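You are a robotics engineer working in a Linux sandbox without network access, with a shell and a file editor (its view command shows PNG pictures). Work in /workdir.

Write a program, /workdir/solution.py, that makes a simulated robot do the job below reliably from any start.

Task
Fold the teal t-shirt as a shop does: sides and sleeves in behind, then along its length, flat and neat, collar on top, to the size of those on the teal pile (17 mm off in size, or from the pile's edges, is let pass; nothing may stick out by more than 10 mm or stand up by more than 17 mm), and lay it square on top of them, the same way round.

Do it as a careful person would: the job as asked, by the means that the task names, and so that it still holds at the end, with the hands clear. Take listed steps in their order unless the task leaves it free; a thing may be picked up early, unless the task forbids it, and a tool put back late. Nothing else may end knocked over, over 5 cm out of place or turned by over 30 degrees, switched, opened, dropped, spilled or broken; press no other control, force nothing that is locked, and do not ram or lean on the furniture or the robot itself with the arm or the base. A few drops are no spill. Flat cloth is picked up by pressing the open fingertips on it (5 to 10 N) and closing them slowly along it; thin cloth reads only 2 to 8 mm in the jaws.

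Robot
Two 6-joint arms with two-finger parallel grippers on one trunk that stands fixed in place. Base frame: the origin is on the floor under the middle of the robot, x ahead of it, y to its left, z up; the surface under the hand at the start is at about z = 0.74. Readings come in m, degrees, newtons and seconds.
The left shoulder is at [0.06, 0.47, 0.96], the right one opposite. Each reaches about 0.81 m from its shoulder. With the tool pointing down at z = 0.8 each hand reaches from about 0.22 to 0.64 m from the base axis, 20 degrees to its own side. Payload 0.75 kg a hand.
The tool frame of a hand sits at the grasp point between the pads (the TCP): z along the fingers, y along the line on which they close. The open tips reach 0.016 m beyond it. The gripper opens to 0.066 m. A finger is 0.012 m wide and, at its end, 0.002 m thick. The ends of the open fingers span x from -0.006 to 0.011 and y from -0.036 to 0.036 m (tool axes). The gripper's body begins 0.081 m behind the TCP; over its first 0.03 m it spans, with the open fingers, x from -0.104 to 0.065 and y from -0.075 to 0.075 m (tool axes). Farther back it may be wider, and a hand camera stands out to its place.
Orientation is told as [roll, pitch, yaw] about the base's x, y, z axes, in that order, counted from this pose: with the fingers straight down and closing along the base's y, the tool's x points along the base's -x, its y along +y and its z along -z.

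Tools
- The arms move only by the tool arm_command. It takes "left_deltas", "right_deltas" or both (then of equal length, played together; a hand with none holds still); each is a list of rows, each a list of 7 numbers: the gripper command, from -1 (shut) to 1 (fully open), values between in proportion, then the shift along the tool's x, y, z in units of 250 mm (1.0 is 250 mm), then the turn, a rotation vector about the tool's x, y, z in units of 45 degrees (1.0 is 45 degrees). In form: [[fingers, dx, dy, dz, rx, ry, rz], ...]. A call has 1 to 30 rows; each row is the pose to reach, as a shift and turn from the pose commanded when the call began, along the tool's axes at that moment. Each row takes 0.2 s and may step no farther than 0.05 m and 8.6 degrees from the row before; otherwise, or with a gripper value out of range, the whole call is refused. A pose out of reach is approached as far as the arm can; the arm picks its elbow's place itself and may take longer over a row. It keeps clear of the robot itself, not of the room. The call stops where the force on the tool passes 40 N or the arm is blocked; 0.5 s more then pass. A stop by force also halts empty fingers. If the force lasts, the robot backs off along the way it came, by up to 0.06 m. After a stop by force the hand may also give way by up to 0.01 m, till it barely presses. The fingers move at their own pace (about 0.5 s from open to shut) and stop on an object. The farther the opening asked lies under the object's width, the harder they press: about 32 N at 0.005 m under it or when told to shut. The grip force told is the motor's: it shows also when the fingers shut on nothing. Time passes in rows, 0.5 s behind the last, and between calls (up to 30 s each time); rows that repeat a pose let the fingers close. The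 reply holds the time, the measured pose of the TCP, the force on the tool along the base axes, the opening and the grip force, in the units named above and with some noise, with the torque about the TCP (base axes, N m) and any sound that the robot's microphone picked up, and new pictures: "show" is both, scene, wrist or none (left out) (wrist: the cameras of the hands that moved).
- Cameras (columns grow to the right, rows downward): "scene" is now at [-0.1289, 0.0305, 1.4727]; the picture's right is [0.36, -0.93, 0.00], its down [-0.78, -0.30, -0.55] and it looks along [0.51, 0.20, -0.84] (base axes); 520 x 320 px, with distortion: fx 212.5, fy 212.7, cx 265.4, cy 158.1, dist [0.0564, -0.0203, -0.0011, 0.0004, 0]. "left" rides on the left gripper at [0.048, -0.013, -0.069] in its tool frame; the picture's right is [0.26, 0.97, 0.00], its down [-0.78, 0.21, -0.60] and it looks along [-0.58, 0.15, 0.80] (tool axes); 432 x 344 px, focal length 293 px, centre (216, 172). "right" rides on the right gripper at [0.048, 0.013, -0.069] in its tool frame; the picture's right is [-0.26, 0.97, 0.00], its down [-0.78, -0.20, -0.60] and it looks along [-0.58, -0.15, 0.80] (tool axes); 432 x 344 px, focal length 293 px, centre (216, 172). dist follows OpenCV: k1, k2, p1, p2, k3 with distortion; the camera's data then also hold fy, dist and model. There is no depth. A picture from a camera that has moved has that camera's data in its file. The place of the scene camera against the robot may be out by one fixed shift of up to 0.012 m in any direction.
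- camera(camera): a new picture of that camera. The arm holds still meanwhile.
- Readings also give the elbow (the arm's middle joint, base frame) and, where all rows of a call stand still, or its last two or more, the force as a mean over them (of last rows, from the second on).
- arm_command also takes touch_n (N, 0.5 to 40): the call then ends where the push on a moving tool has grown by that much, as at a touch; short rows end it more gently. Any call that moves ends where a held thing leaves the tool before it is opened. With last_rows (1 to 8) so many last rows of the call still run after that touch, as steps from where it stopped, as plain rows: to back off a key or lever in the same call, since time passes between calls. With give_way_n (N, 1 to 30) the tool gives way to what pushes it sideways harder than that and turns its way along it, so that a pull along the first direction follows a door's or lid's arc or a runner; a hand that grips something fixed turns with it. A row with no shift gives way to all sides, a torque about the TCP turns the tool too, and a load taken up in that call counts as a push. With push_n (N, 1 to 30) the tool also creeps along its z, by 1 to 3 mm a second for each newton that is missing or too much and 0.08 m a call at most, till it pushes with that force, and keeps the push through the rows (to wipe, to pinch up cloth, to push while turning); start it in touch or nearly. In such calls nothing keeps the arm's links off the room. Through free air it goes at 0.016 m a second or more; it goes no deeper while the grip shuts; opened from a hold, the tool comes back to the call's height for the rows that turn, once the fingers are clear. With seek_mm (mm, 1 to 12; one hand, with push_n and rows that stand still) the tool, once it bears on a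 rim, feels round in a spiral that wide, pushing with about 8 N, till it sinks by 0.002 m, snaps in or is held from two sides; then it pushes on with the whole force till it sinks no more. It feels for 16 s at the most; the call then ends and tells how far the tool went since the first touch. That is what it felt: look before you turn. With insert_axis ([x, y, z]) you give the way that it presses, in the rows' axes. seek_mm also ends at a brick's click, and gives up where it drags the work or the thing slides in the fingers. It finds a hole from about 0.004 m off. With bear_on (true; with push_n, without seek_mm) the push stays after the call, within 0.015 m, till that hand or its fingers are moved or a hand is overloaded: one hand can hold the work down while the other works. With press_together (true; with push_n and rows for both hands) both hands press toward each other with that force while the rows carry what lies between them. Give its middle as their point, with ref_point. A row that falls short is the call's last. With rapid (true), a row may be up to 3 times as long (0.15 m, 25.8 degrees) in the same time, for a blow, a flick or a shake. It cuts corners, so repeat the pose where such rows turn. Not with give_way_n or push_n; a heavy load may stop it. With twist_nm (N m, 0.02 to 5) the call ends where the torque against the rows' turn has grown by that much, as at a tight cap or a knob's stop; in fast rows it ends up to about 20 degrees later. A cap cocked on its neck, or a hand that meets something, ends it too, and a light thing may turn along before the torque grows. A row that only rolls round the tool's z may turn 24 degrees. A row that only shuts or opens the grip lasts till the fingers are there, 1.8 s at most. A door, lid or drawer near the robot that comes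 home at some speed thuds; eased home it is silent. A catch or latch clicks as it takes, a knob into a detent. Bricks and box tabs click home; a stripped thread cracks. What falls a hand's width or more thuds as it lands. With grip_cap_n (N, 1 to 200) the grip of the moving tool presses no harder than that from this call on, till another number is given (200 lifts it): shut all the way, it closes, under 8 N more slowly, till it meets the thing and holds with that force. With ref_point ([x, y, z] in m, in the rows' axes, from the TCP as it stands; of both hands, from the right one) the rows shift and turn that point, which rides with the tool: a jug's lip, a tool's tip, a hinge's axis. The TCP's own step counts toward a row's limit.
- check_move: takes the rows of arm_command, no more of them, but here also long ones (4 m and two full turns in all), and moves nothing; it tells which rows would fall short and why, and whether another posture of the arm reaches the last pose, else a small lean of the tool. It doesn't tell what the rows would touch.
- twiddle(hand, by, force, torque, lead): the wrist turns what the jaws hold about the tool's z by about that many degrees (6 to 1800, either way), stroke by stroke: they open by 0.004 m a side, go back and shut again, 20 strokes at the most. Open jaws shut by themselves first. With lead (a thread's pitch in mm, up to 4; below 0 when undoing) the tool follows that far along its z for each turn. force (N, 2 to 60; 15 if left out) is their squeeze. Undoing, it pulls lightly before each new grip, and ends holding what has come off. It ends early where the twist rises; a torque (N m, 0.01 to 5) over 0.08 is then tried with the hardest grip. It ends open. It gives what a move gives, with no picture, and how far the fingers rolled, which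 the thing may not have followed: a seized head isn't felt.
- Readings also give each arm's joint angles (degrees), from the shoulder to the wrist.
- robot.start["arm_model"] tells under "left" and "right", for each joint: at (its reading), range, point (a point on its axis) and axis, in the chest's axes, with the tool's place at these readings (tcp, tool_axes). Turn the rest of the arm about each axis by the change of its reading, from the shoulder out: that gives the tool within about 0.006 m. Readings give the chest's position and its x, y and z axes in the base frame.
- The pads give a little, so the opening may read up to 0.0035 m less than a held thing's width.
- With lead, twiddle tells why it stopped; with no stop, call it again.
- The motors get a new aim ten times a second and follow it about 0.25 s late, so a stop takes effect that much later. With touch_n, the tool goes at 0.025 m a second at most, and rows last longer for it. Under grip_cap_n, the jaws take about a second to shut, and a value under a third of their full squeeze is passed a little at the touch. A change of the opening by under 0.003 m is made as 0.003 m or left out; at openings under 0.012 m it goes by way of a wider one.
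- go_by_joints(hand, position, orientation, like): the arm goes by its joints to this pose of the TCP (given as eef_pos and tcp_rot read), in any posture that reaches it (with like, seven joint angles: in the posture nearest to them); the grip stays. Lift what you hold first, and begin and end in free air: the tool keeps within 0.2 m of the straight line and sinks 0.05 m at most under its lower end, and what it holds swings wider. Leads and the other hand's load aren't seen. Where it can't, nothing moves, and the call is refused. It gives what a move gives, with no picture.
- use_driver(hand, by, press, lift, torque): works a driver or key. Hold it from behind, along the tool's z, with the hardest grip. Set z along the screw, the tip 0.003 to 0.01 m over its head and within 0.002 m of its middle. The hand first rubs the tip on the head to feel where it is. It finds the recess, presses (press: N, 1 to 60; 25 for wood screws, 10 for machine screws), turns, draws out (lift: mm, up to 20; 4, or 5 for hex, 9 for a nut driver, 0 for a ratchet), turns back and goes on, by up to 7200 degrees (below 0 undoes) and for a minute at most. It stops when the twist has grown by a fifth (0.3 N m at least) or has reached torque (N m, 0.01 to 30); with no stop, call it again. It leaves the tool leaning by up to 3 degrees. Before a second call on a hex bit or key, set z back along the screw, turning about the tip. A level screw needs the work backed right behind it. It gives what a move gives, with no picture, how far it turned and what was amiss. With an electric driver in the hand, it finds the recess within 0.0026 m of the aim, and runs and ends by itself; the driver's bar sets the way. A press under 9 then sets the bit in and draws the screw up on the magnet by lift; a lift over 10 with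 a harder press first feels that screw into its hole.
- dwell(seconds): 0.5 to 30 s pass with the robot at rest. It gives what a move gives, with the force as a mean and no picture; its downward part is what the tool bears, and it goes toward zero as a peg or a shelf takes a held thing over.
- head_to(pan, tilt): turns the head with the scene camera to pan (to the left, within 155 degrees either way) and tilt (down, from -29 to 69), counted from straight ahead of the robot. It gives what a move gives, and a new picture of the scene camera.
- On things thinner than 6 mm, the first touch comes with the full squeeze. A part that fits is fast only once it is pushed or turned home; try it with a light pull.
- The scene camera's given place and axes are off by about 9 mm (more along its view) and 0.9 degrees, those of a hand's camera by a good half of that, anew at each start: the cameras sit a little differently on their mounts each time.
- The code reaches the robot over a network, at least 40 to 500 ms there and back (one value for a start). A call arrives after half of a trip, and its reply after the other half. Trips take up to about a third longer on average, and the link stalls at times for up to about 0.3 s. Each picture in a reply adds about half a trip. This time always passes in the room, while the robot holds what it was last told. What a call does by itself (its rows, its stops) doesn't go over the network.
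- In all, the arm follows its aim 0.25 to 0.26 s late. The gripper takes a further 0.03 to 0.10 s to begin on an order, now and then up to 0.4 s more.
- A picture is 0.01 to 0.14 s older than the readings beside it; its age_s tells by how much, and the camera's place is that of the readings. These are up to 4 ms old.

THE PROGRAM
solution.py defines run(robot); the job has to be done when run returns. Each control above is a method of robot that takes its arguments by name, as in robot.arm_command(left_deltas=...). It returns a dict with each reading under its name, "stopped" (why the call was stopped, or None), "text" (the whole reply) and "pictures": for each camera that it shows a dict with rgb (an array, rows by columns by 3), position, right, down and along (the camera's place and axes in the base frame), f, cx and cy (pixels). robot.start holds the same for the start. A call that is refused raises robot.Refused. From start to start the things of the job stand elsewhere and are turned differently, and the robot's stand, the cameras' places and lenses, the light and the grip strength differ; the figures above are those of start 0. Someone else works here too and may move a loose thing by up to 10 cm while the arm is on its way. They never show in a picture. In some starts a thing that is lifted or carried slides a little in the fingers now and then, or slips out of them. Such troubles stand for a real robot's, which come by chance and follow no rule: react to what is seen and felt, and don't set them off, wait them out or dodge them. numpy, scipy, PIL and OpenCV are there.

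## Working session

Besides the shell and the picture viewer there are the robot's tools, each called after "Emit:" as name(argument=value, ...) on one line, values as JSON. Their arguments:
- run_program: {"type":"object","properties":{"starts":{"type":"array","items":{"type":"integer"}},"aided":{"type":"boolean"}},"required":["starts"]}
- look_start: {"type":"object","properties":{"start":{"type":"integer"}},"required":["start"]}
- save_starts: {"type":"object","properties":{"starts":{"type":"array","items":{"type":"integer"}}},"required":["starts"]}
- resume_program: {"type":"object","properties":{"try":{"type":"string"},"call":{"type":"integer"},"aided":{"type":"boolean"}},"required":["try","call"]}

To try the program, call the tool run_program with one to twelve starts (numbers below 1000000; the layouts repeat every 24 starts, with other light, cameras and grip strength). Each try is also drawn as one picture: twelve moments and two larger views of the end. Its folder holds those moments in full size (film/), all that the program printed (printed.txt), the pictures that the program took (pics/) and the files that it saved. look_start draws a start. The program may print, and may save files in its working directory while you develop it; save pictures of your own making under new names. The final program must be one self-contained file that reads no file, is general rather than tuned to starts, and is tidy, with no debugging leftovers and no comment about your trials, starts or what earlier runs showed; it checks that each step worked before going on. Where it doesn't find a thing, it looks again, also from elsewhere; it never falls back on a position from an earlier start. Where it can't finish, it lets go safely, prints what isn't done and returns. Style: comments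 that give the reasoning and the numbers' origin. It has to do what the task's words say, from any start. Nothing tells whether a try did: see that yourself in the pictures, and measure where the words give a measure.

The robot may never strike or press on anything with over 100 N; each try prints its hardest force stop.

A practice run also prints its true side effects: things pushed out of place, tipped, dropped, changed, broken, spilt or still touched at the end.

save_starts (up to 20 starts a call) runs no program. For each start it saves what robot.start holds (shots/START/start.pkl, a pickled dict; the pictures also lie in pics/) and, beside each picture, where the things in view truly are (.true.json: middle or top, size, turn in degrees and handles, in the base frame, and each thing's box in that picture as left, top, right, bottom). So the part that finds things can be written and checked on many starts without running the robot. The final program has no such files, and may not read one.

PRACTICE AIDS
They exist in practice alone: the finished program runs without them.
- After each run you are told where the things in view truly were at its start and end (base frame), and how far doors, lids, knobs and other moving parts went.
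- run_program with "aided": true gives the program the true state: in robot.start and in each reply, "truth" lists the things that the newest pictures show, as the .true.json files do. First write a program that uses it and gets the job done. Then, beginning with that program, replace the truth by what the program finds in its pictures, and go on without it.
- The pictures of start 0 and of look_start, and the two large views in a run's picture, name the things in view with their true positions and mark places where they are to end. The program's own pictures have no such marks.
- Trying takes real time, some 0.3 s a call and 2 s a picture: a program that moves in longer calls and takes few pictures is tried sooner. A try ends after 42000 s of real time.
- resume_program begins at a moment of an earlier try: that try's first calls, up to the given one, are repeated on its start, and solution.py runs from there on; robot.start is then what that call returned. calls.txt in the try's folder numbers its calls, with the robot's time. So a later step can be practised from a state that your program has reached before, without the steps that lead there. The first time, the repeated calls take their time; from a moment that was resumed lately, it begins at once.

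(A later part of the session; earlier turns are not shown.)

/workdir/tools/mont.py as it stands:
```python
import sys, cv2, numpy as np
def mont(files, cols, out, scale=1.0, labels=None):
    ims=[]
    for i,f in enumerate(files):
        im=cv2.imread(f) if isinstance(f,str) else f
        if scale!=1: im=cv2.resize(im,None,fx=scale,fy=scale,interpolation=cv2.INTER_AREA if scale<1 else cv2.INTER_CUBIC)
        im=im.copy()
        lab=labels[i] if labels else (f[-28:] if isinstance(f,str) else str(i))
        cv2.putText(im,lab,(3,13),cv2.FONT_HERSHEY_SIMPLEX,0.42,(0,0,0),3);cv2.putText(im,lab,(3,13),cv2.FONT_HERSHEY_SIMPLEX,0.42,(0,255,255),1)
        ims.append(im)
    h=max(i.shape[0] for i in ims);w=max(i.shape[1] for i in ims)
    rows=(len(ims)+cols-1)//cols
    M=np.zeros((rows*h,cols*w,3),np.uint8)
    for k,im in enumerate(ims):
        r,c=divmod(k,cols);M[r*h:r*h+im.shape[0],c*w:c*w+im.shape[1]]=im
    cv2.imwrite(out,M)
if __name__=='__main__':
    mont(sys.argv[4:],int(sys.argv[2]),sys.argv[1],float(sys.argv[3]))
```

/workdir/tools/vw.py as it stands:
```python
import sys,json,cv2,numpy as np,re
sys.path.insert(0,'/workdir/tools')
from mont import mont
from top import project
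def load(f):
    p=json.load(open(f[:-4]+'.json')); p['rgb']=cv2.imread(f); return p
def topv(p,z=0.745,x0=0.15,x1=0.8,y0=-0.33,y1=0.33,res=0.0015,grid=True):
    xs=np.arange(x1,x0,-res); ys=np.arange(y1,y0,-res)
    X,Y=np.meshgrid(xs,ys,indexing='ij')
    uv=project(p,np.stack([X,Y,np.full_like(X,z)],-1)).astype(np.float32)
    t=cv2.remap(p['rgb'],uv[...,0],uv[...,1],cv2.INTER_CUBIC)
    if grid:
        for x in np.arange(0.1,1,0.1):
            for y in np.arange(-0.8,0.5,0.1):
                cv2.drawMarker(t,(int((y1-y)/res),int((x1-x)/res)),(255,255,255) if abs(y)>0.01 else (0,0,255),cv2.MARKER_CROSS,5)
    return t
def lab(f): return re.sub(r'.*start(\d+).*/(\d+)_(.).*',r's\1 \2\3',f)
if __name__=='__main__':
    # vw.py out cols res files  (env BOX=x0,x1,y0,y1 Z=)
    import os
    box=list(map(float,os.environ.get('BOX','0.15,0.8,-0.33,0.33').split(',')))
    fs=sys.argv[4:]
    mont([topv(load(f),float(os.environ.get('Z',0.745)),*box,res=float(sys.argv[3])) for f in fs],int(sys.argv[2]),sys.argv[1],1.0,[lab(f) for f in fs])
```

View /workdir/v/m.png

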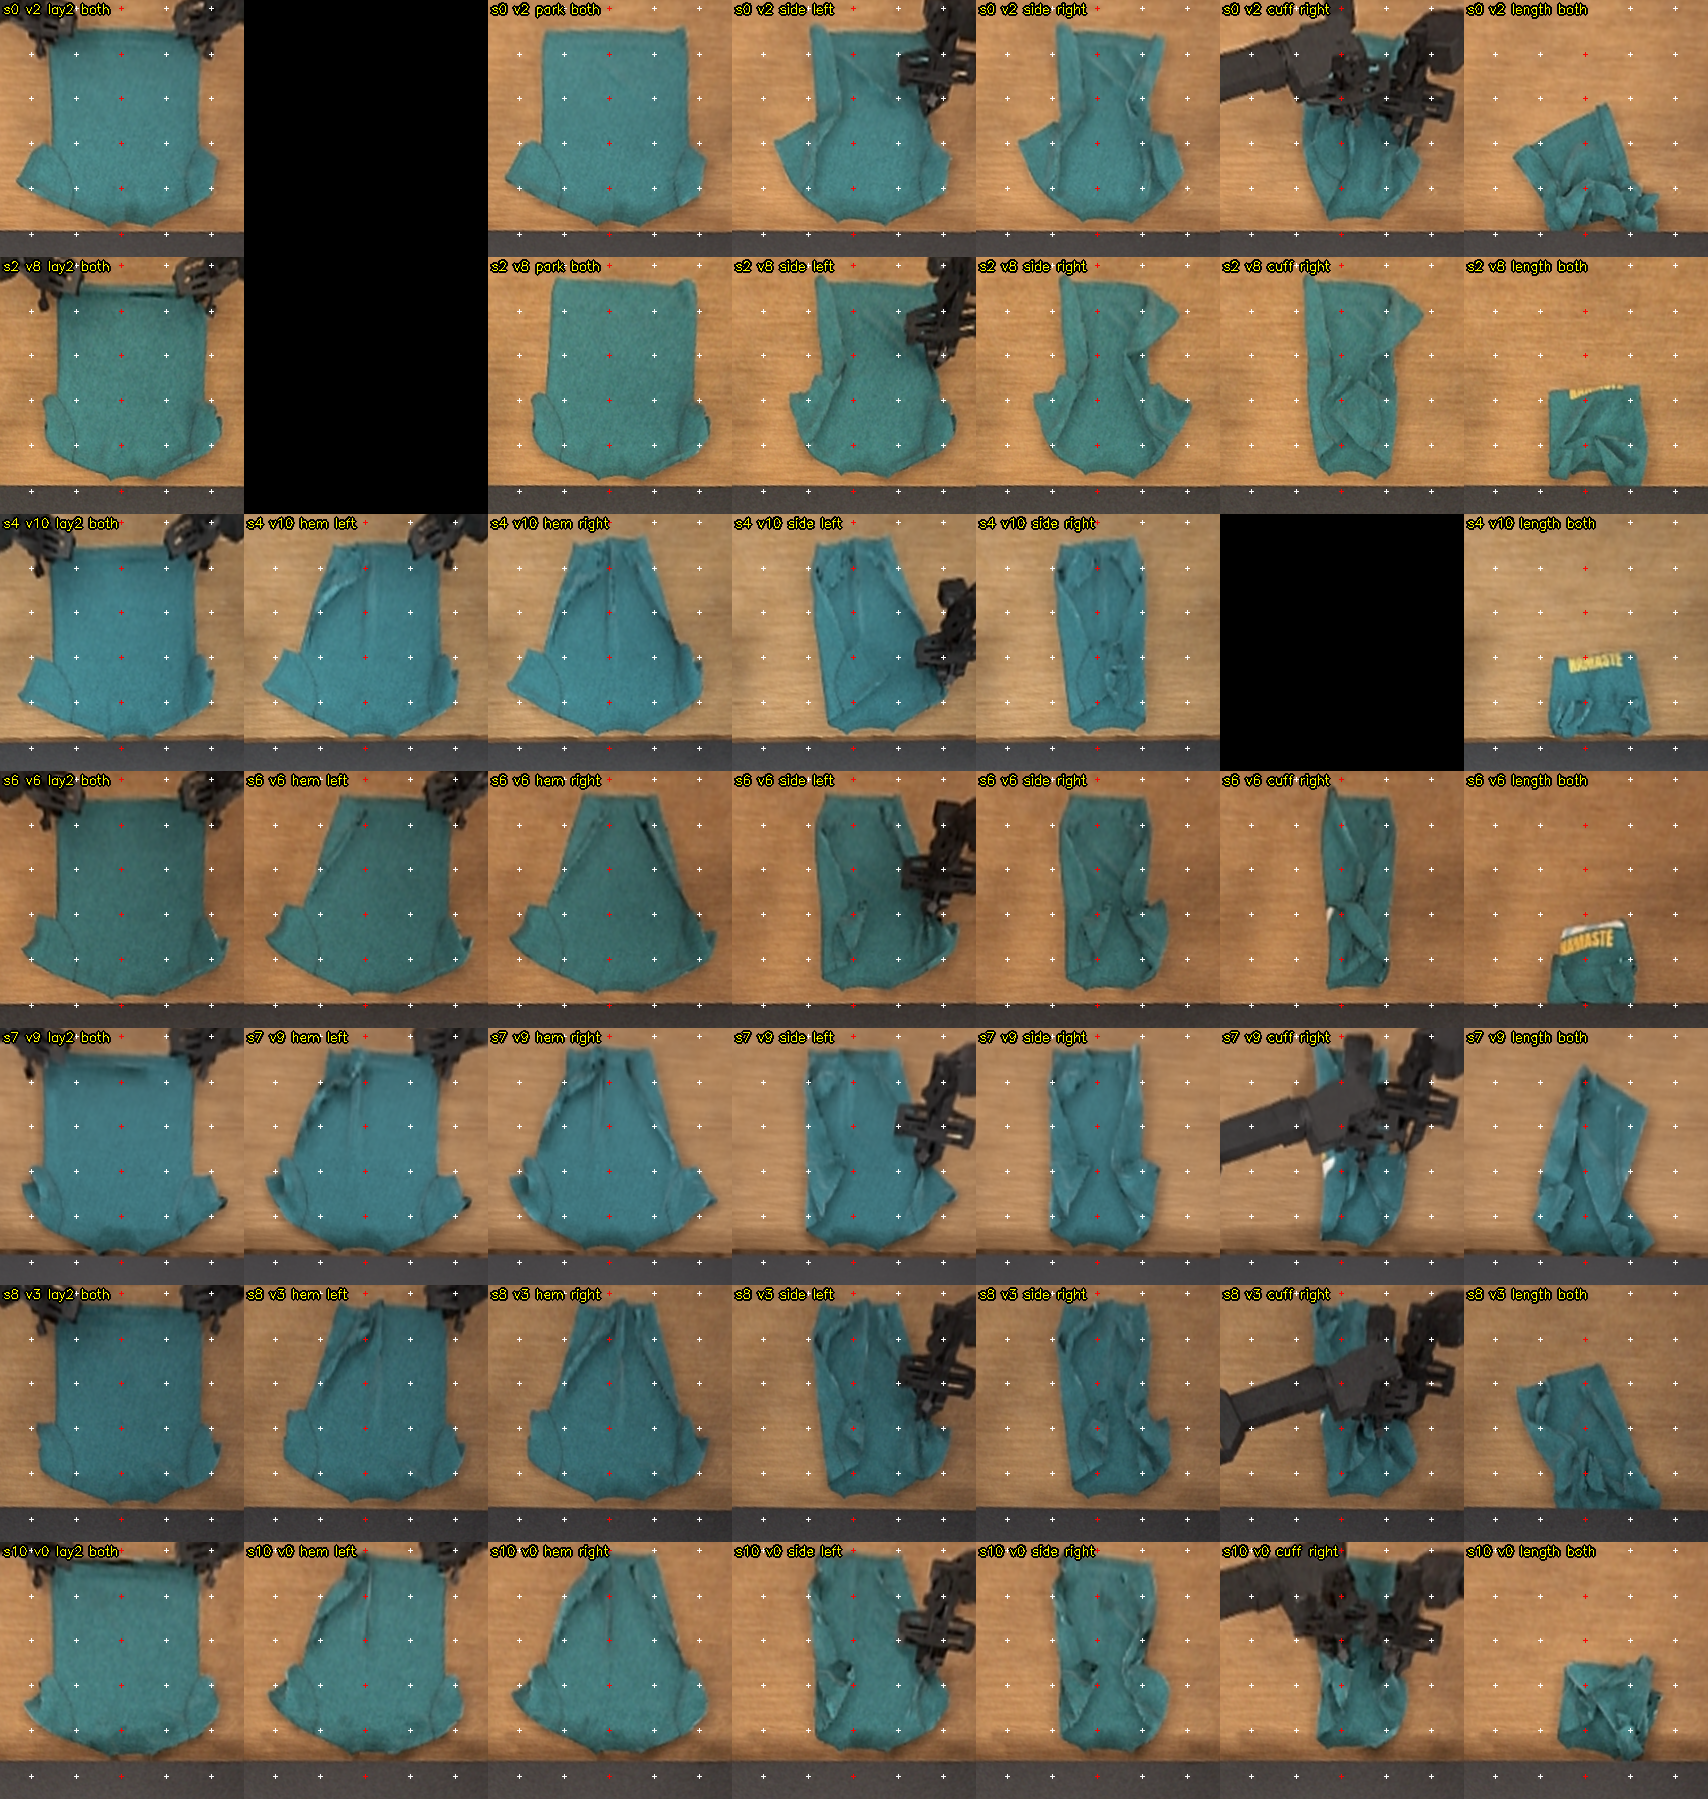

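```bash
cd /workdir; cut -c1-190 runs/009_start4/log.txt | sed -n '36,140p' | grep -v '^ *left.*gap 0.02\|park'; python tools/pics.py v/m.png 4 1.0 009 r:v2,r:v3,r:lift:-1,s:lift:-1,s:over,r:over,s:place,r:place,r:leave,s:leave,s:head:-1 4
```

```text
     left [0.5686, 0.1942, 0.7588] [-3.2, -1.3, -20.1] err [ 2. -3. -9.] F [-0.2, 1.0, 5.3] gap 0.0027 6.6
     right [0.5971, -0.1021, 0.763] [3.1, -18.9, 19.1] err [ 4.  1. -4.] F [2.8, 1.4, 6.5] gap 0.0036 8.0
     shirt [[0.576, 0.188, 0.742], [0.615, -0.108, 0.742], [0.347, -0.221, 0.75], [0.401, 0.243, 0.751]] [0.479, -0.006, 0.746] 0.67 0.767
[11] lay2 both t=42.3 real=335 stop=None []
     left [0.5613, 0.1552, 0.8113] [0.3, -27.2, -25.5] err [-9. -2. -9.] F [-2.5, 0.2, 0.8] gap 0.0025 5.7
     right [0.5609, -0.1587, 0.8133] [-0.2, -26.8, 25.3] err [-9. -2. -7.] F [-1.6, -0.1, 0.5] gap 0.0034 7.8
     shirt [[0.572, 0.141, 0.803], [0.584, -0.158, 0.793], [0.294, -0.179, 0.741], [0.259, 0.226, 0.745]] [0.217, -0.018, 0.696] 0.88 0.812
[12] lay2 both t=43.5 real=345 stop=None []
     left [0.6283, 0.155, 0.7601] [0.4, -26.7, -20.8] err [ -7.  -2. -10.] F [-3.2, 0.7, 1.0] gap 0.0025 6.7
     right [0.6282, -0.158, 0.7645] [0.0, -27.0, 20.1] err [-7. -1. -6.] F [-3.6, -1.0, 1.3] gap 0.0034 7.8
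     shirt [[0.64, 0.142, 0.752], [0.65, -0.16, 0.745], [0.35, -0.187, 0.741], [0.309, 0.223, 0.746]] [0.233, -0.019, 0.742] 0.96 0.773
[13] hem left t=48.4 real=381 stop=None []
     shirt [[0.625, 0.025, 0.762], [0.651, -0.161, 0.745], [0.351, -0.187, 0.741], [0.333, 0.224, 0.746]] [0.235, -0.017, 0.742] 0.88 0.773
[14] hem right t=53.2 real=406 stop=None []
     right [0.3301, -0.3589, 0.9273] [0.3, -9.8, 34.6] err [ 0.  1. -3.] F [1.0, 0.4, 0.0] gap 0.0254 0.1
     shirt [[0.629, 0.033, 0.762], [0.631, -0.043, 0.763], [0.367, -0.188, 0.741], [0.333, 0.222, 0.747]] [0.242, -0.024, 0.742] 0.81 0.774
offset [ 0.01609279 -0.0042172 ]
edge left 0.2485481573540721
edge right 0.18580935349837382
[15] down both t=55.3 real=409 stop=None []
     left [0.329, 0.2246, 0.7671] [-2.8, 0.0, 0.3] err [-0.  3. -1.] F [0.1, 0.3, 0.3] gap 0.0403 0.0
     right [0.3383, -0.1962, 0.7679] [2.7, 0.1, -0.4] err [-1. -5. -0.] F [-0.4, -0.8, 0.8] gap 0.0403 0.0
     shirt [[0.629, 0.033, 0.762], [0.631, -0.043, 0.763], [0.367, -0.188, 0.741], [0.332, 0.223, 0.745]] [0.242, -0.024, 0.742] 0.82 0.772
[16] pinch both t=63.2 real=490 stop=None []
     left [0.33, 0.2216, 0.7581] [-2.9, -0.3, 0.2] err [  1.   0. -10.] F [-1.4, 0.8, 4.5] gap 0.002 4.1
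     right [0.339, -0.193, 0.7599] [3.2, -0.1, -0.3] err [-0. -1. -8.] F [-1.3, 0.6, 5.6] gap 0.0036 32.9
     shirt [[0.628, 0.033, 0.762], [0.629, -0.045, 0.763], [0.369, -0.197, 0.746], [0.335, 0.216, 0.746]] [0.25, -0.023, 0.742] 0.82 0.773
[17] side left t=69.4 real=546 stop=None []
     shirt [[0.628, 0.033, 0.761], [0.629, -0.046, 0.763], [0.374, -0.203, 0.747], [0.352, -0.076, 0.753]] [0.247, -0.037, 0.742] 0.66 0.778
[18] side right t=73.9 real=574 stop=None []
     right [0.3322, -0.3593, 0.9273] [0.1, -9.3, 34.9] err [ 2.  1. -3.] F [2.3, -0.3, 0.6] gap 0.0245 0.0
     shirt [[0.628, 0.034, 0.761], [0.625, -0.036, 0.757], [0.366, -0.047, 0.767], [0.352, -0.072, 0.749]] [0.248, -0.031, 0.742] 0.54 0.785
[19] v2 right t=75.9 real=575 stop=None []
     right [0.398, -0.0632, 0.9702] [0.6, -4.8, 79.4] err [ -2.  -3. -10.] F [-2.0, -2.8, -0.5] gap 0.0661 0.0
     shirt [[0.628, 0.034, 0.761], [0.625, -0.036, 0.757], [0.366, -0.047, 0.767], [0.352, -0.072, 0.749]] [0.248, -0.031, 0.742] 0.54 0.785
[20]  right t=78.2 real=576 stop=None []
     right [0.3294, -0.3582, 0.9264] [0.0, -9.2, 35.4] err [-1.  2. -4.] F [0.9, 0.4, -0.3] gap 0.0661 0.2
     shirt [[0.628, 0.034, 0.761], [0.625, -0.036, 0.757], [0.366, -0.047, 0.767], [0.352, -0.072, 0.749]] [0.248, -0.031, 0.742] 0.54 0.785
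offset [ 0.01609279 -0.0042172 ]
corner left 0.4191144095337607 0.09511761723172082
corner right 0.4351776397907503 -0.06731997888971586
[21] down both t=81.1 real=581 stop=None []
     left [0.6012, 0.081, 0.7597] [0.0, -29.1, -32.2] err [-3.  3. -5.] F [-2.4, 2.5, 4.9] gap 0.0497 0.1
     right [0.6221, -0.0703, 0.7686] [0.1, -38.0, 32.1] err [1. 0. 6.] F [-4.7, -2.8, 9.2] gap 0.0499 0.0
     shirt [[0.63, 0.04, 0.764], [0.627, -0.035, 0.76], [0.367, -0.048, 0.767], [0.353, -0.072, 0.749]] [0.248, -0.031, 0.742] 0.53 0.785
[22] pinch both t=84.2 real=607 stop=None []
     left [0.6047, 0.0758, 0.7583] [0.0, -29.6, -32.3] err [ 1. -2. -6.] F [-2.3, 1.8, 4.5] gap 0.0031 32.7
     right [0.621, -0.0678, 0.7668] [-0.4, -38.2, 32.4] err [0. 3. 4.] F [-3.6, -2.4, 6.4] gap 0.0056 33.3
     shirt [[0.643, 0.046, 0.763], [0.627, -0.045, 0.757], [0.374, -0.048, 0.768], [0.36, -0.073, 0.748]] [0.254, -0.03, 0.742] 0.52 0.787
[23] length both t=90.5 real=656 stop=None []
     right [0.3295, -0.3604, 0.9225] [0.6, -9.3, 34.3] err [-1. -0. -8.] F [0.9, 1.1, 0.0] gap 0.0254 0.0
     shirt [[0.289, 0.027, 0.779], [0.254, -0.08, 0.782], [0.357, -0.047, 0.767], [0.357, -0.074, 0.748]] [0.254, -0.03, 0.742] 0.25 0.787
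offset [ 0.01609279 -0.0042172 ]
package -0.007827809526334656 0.18115536650619962 -0.12125555021182532 0.10638614310988692
[24] v3 right t=92.6 real=658 stop=None []
     right [0.3981, -0.0662, 0.9683] [1.0, -4.8, 79.1] err [ -2.  -6. -12.] F [-1.9, -2.9, -1.0] gap 0.0661 0.0
     shirt [[0.289, 0.027, 0.779], [0.254, -0.08, 0.782], [0.357, -0.047, 0.767], [0.357, -0.074, 0.748]] [0.254, -0.03, 0.742] 0.25 0.787
[25] down right t=94.4 real=664 stop=None []
     right [0.3783, -0.0214, 0.7675] [3.3, 0.1, 90.9] err [ 1. -3. -0.] F [-1.4, -0.9, 7.0] gap 0.0457 1.0
     shirt [[0.288, 0.026, 0.779], [0.254, -0.076, 0.78], [0.359, -0.049, 0.748], [0.358, -0.074, 0.746]] [0.254, -0.03, 0.742] 0.25 0.786
[26] pinch right t=97.3 real=704 stop=None []
     right [0.3756, -0.0199, 0.7675] [3.5, 0.2, 91.4] err [-2. -2. -0.] F [0.5, 0.9, 7.8] gap 0.0092 33.2
     shirt [[0.295, 0.024, 0.78], [0.263, -0.068, 0.778], [0.365, -0.048, 0.749], [0.363, -0.073, 0.745]] [0.263, -0.03, 0.742] 0.23 0.787
[27] lift right t=99.8 real=736 stop=None []
     right [0.3034, -0.1217, 1.0551] [1.1, 1.7, 91.3] err [ -1.  -0. -12.] F [-0.3, -0.8, -1.5] gap 0.0088 33.2
     shirt [[0.288, -0.063, 0.789], [0.279, -0.186, 0.802], [0.3, -0.15, 1.022], [0.325, -0.174, 1.006]] [0.301, -0.153, 0.898] 0.11 1.064
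[28] over right t=104.9 real=795 stop=None []
     right [0.6771, -0.503, 1.0664] [30.6, 0.8, -77.5] err [-2. -2. -9.] F [-4.5, -0.1, -2.5] gap 0.0077 29.6
     shirt [[0.724, -0.55, 0.798], [0.727, -0.443, 0.812], [0.695, -0.471, 1.027], [0.673, -0.455, 1.005]] [0.696, -0.49, 0.904] 0.12 1.069
[29] place right t=108.4 real=840 stop=None []
     right [0.4451, -0.5485, 0.8331] [10.8, 0.1, -77.9] err [7. 3. 3.] F [5.9, -0.5, 4.9] gap 0.0079 30.4
     shirt [[0.705, -0.548, 0.791], [0.63, -0.403, 0.76], [0.465, -0.512, 0.817], [0.463, -0.492, 0.808]] [0.571, -0.51, 0.812] 0.3 0.843
[30] leave right t=111.9 real=864 stop=None []
     right [0.5687, -0.5274, 1.0335] [0.8, 1.2, -8.6] err [-2. -4. -6.] F [-4.3, 1.1, -0.7] gap 0.0661 0.0
     shirt [[0.701, -0.555, 0.777], [0.629, -0.407, 0.756], [0.467, -0.509, 0.824], [0.463, -0.491, 0.808]] [0.572, -0.509, 0.811] 0.31 0.845
[31]  right t=114.7 real=865 stop=None []
     right [0.3478, -0.1031, 0.9968] [-0.5, 0.6, 0.2] err [-2. -3. -3.] F [-1.8, -1.5, 0.2] gap 0.0661 0.0
     shirt [[0.701, -0.555, 0.777], [0.629, -0.407, 0.756], [0.467, -0.509, 0.824], [0.463, -0.491, 0.808]] [0.572, -0.509, 0.811] 0.31 0.845
[32] head t=116.3 real=866 stop=None []
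     shirt [[0.701, -0.555, 0.777], [0.629, -0.407, 0.756], [0.467, -0.509, 0.824], [0.463, -0.491, 0.808]] [0.572, -0.509, 0.811] 0.31 0.845
```

View /workdir/v/m.png

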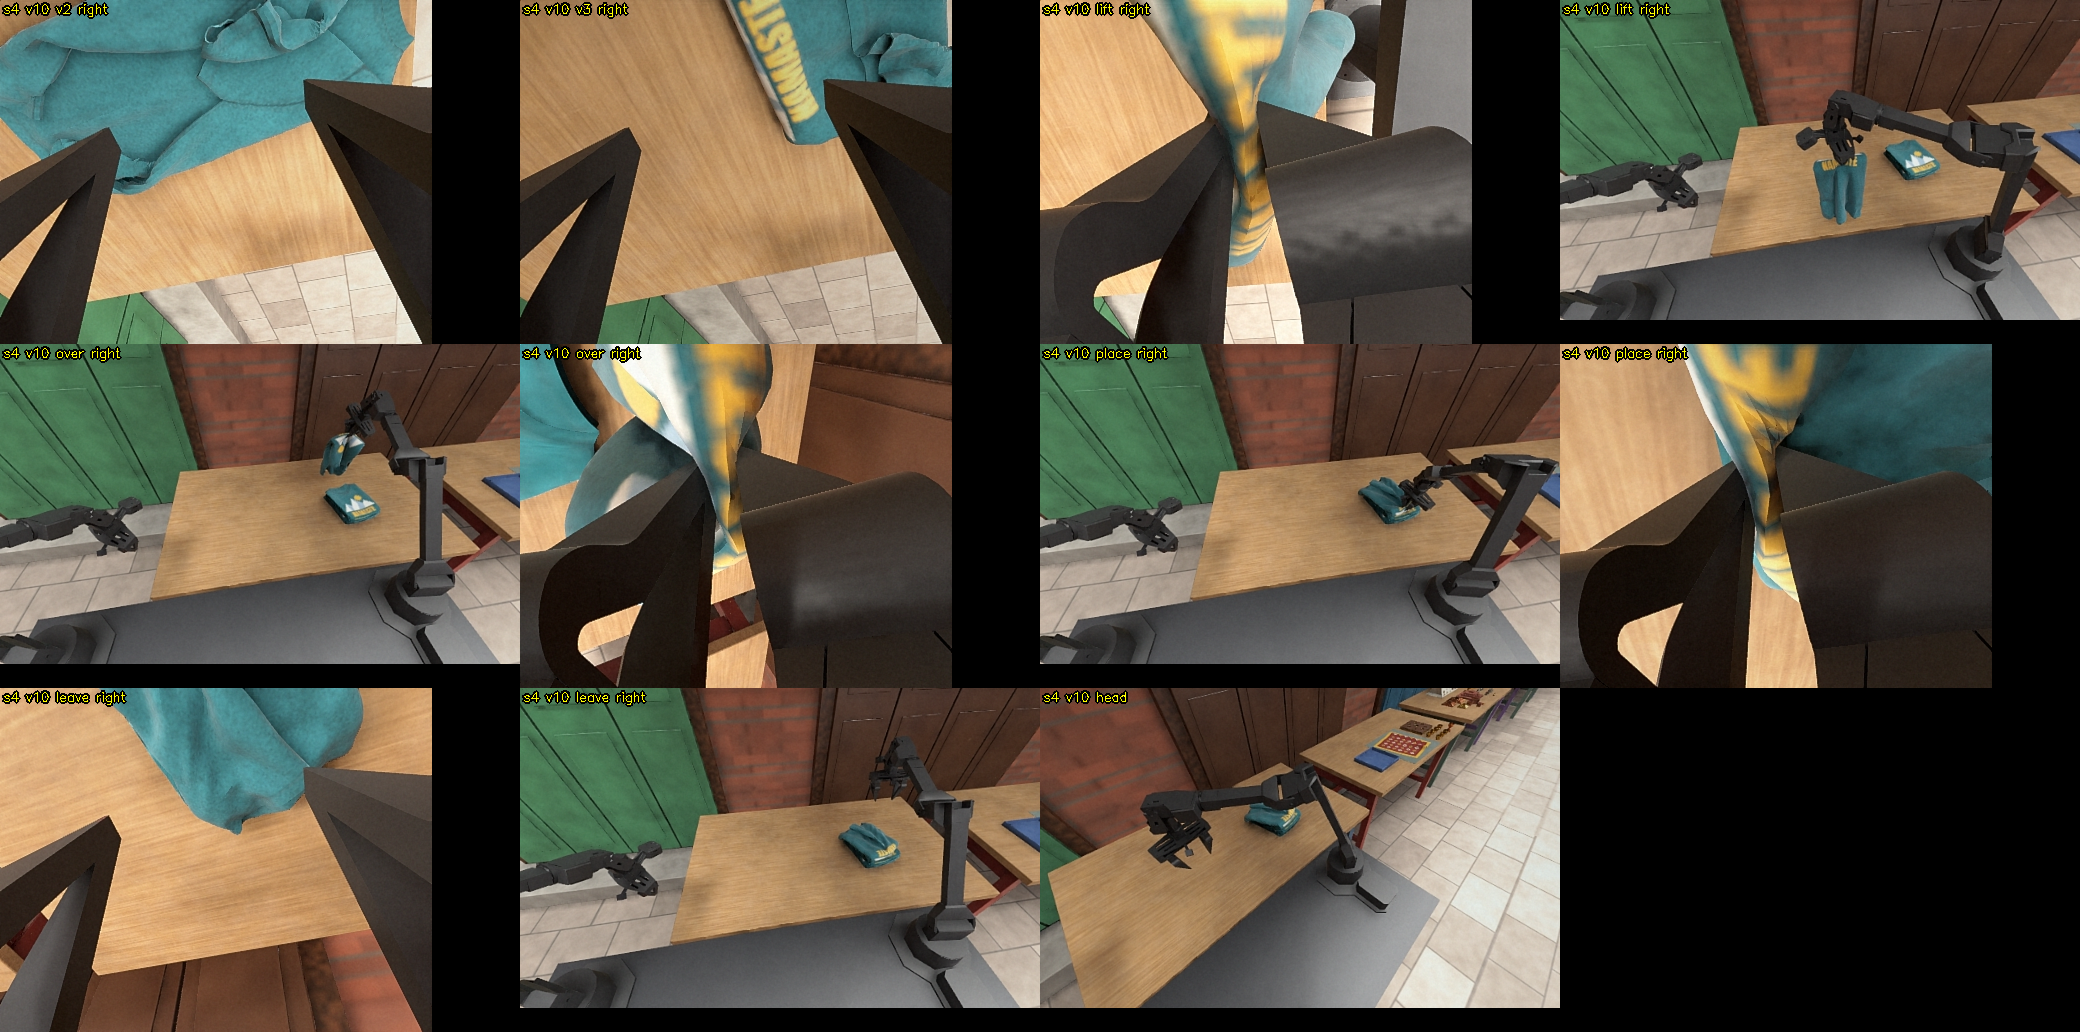

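```bash
cd /workdir; cut -c1-190 runs/009_start11/log.txt | sed -n '30,80p'; python tools/pics.py v/m.png 4 0.9 009 l:down:1,l:pinch:1,r:down:1,r:pinch:1,l:down:2,l:pinch:2,r:down:2,r:pinch:2 11;  python tools/pics.py v/m2.png 3 1.2 009 r:v1 0,2,6,7,8,10
```

```text
     shirt [[0.583, 0.208, 0.742], [0.611, -0.113, 0.743], [0.347, -0.226, 0.746], [0.372, 0.242, 0.752]] [0.461, 0.0, 0.757] 0.69 0.778
[9] down both t=24.2 real=193 stop=None []
     left [0.5668, 0.2008, 0.7632] [-2.8, -0.6, -19.5] err [-1.  5. -5.] F [-1.4, 1.6, 0.7] gap 0.0383 0.1
     right [0.5865, -0.1108, 0.7607] [2.7, -15.9, 19.5] err [-1. -5. -6.] F [-2.8, -1.9, 1.0] gap 0.0408 0.1
     shirt [[0.583, 0.208, 0.742], [0.611, -0.113, 0.744], [0.347, -0.226, 0.746], [0.372, 0.242, 0.752]] [0.461, 0.0, 0.757] 0.69 0.778
[10] pinch both t=36.2 real=305 stop=None []
     left [0.5679, 0.1927, 0.7577] [-3.3, -1.4, -19.8] err [ -0.  -3. -10.] F [-1.7, -1.1, 5.4] gap 0.0029 5.2
     right [0.5901, -0.1022, 0.7596] [3.6, -16.9, 19.1] err [ 2.  4. -7.] F [2.3, 3.2, 6.3] gap 0.0029 25.3
     shirt [[0.583, 0.199, 0.753], [0.607, -0.113, 0.743], [0.351, -0.228, 0.746], [0.382, 0.236, 0.752]] [0.473, -0.004, 0.757] 0.68 0.778
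[11] lay2 both t=43.0 real=360 stop=None []
     left [0.5612, 0.1549, 0.8151] [0.4, -27.1, -25.9] err [-9. -2. -5.] F [-2.6, 0.1, 0.6] gap 0.0025 3.7
     right [0.5619, -0.1556, 0.8153] [-0.5, -27.2, 26.0] err [-8.  1. -5.] F [-2.5, 0.2, 0.5] gap 0.0029 25.1
     shirt [[0.576, 0.153, 0.814], [0.585, -0.159, 0.795], [0.296, -0.166, 0.741], [0.293, 0.191, 0.741]] [0.189, -0.022, 0.742] 0.89 0.814
[12] lay2 both t=44.3 real=372 stop=None []
     left [0.6269, 0.1539, 0.765] [0.3, -27.3, -20.9] err [-8. -3. -5.] F [-3.2, 1.1, 3.1] gap 0.0025 3.7
     right [0.6273, -0.1537, 0.7632] [-0.6, -26.9, 21.0] err [-8.  3. -7.] F [-3.6, -0.1, 0.6] gap 0.0029 25.6
     shirt [[0.642, 0.153, 0.764], [0.65, -0.16, 0.744], [0.334, -0.159, 0.741], [0.341, 0.202, 0.741]] [0.235, -0.015, 0.742] 0.93 0.775
[13] park both t=47.5 real=386 stop=None []
     left [0.3307, 0.3595, 0.929] [0.3, -9.5, -34.6] err [ 1. -1. -1.] F [0.3, -0.4, 0.4] gap 0.0355 0.2
     right [0.3306, -0.3569, 0.927] [-0.3, -9.7, 34.9] err [ 1.  3. -3.] F [1.8, 1.1, 0.0] gap 0.0349 0.2
     shirt [[0.658, 0.154, 0.749], [0.655, -0.162, 0.742], [0.334, -0.159, 0.741], [0.344, 0.202, 0.741]] [0.235, -0.014, 0.742] 0.94 0.774
offset [0.01779692 0.00269116]
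edge left 0.17327281733270353
edge right 0.15315903493525454
[14] down both t=49.8 real=389 stop=None []
     left [0.4683, 0.1615, 0.7646] [-2.2, 0.3, -9.6] err [-3.  7. -3.] F [-2.5, 0.5, 0.3] gap 0.0385 0.0
     right [0.4795, -0.1574, 0.7675] [2.3, -0.2, 9.6] err [-1. -7. -0.] F [-0.3, 0.0, 0.8] gap 0.0409 0.0
     shirt [[0.658, 0.154, 0.749], [0.655, -0.162, 0.742], [0.334, -0.159, 0.741], [0.344, 0.202, 0.741]] [0.235, -0.014, 0.742] 0.94 0.774
[15] pinch both t=57.3 real=455 stop=None []
     left [0.4716, 0.1563, 0.7577] [-2.8, -0.4, -9.7] err [  0.   2. -10.] F [-2.4, 1.4, 6.0] gap 0.0 19.9
     right [0.4792, -0.1532, 0.7573] [2.9, -0.3, 9.8] err [ -1.  -3. -11.] F [-1.5, -1.2, 6.7] gap 0.0034 5.9
     shirt [[0.658, 0.149, 0.75], [0.654, -0.165, 0.742], [0.339, -0.16, 0.741], [0.349, 0.203, 0.741]] [0.243, -0.014, 0.742] 0.92 0.77
[16] down left t=58.5 real=466 stop=None []
     left [0.4693, 0.1598, 0.758] [-2.0, 0.5, -9.8] err [ -2.   6. -10.] F [-0.6, 0.7, -0.6] gap 0.04 0.0
     shirt [[0.655, 0.147, 0.749], [0.654, -0.168, 0.742], [0.339, -0.163, 0.741], [0.353, 0.203, 0.741]] [0.241, -0.019, 0.742] 0.91 0.768
[17] pinch left t=61.2 real=490 stop=None []
     left [0.473, 0.1537, 0.7578] [-2.9, -0.7, -9.8] err [  1.  -1. -10.] F [-2.7, 1.6, 8.0] gap 0.0 19.8
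     shirt [[0.659, 0.146, 0.75], [0.654, -0.168, 0.742], [0.339, -0.163, 0.741], [0.353, 0.203, 0.741]] [0.242, -0.017, 0.742] 0.91 0.769
[18] down left t=62.4 real=498 stop=None []
     left [0.47, 0.1577, 0.7571] [-2.2, 0.2, -10.1] err [ -2.   3. -11.] F [2.0, -1.0, 4.0] gap 0.0398 0.1
     shirt [[0.658, 0.145, 0.75], [0.654, -0.168, 0.742], [0.339, -0.163, 0.741], [0.353, 0.203, 0.741]] [0.241, -0.019, 0.742] 0.91 0.768
[19] pinch left t=65.5 real=517 stop=None []
     left [0.4726, 0.1533, 0.7576] [-2.9, -0.9, -10.1] err [  1.  -1. -10.] F [-1.2, -0.3, 9.8] gap 0.0 19.0
     shirt [[0.659, 0.145, 0.75], [0.654, -0.168, 0.742], [0.339, -0.163, 0.741], [0.353, 0.203, 0.741]] [0.241, -0.019, 0.742] 0.92 0.769
```

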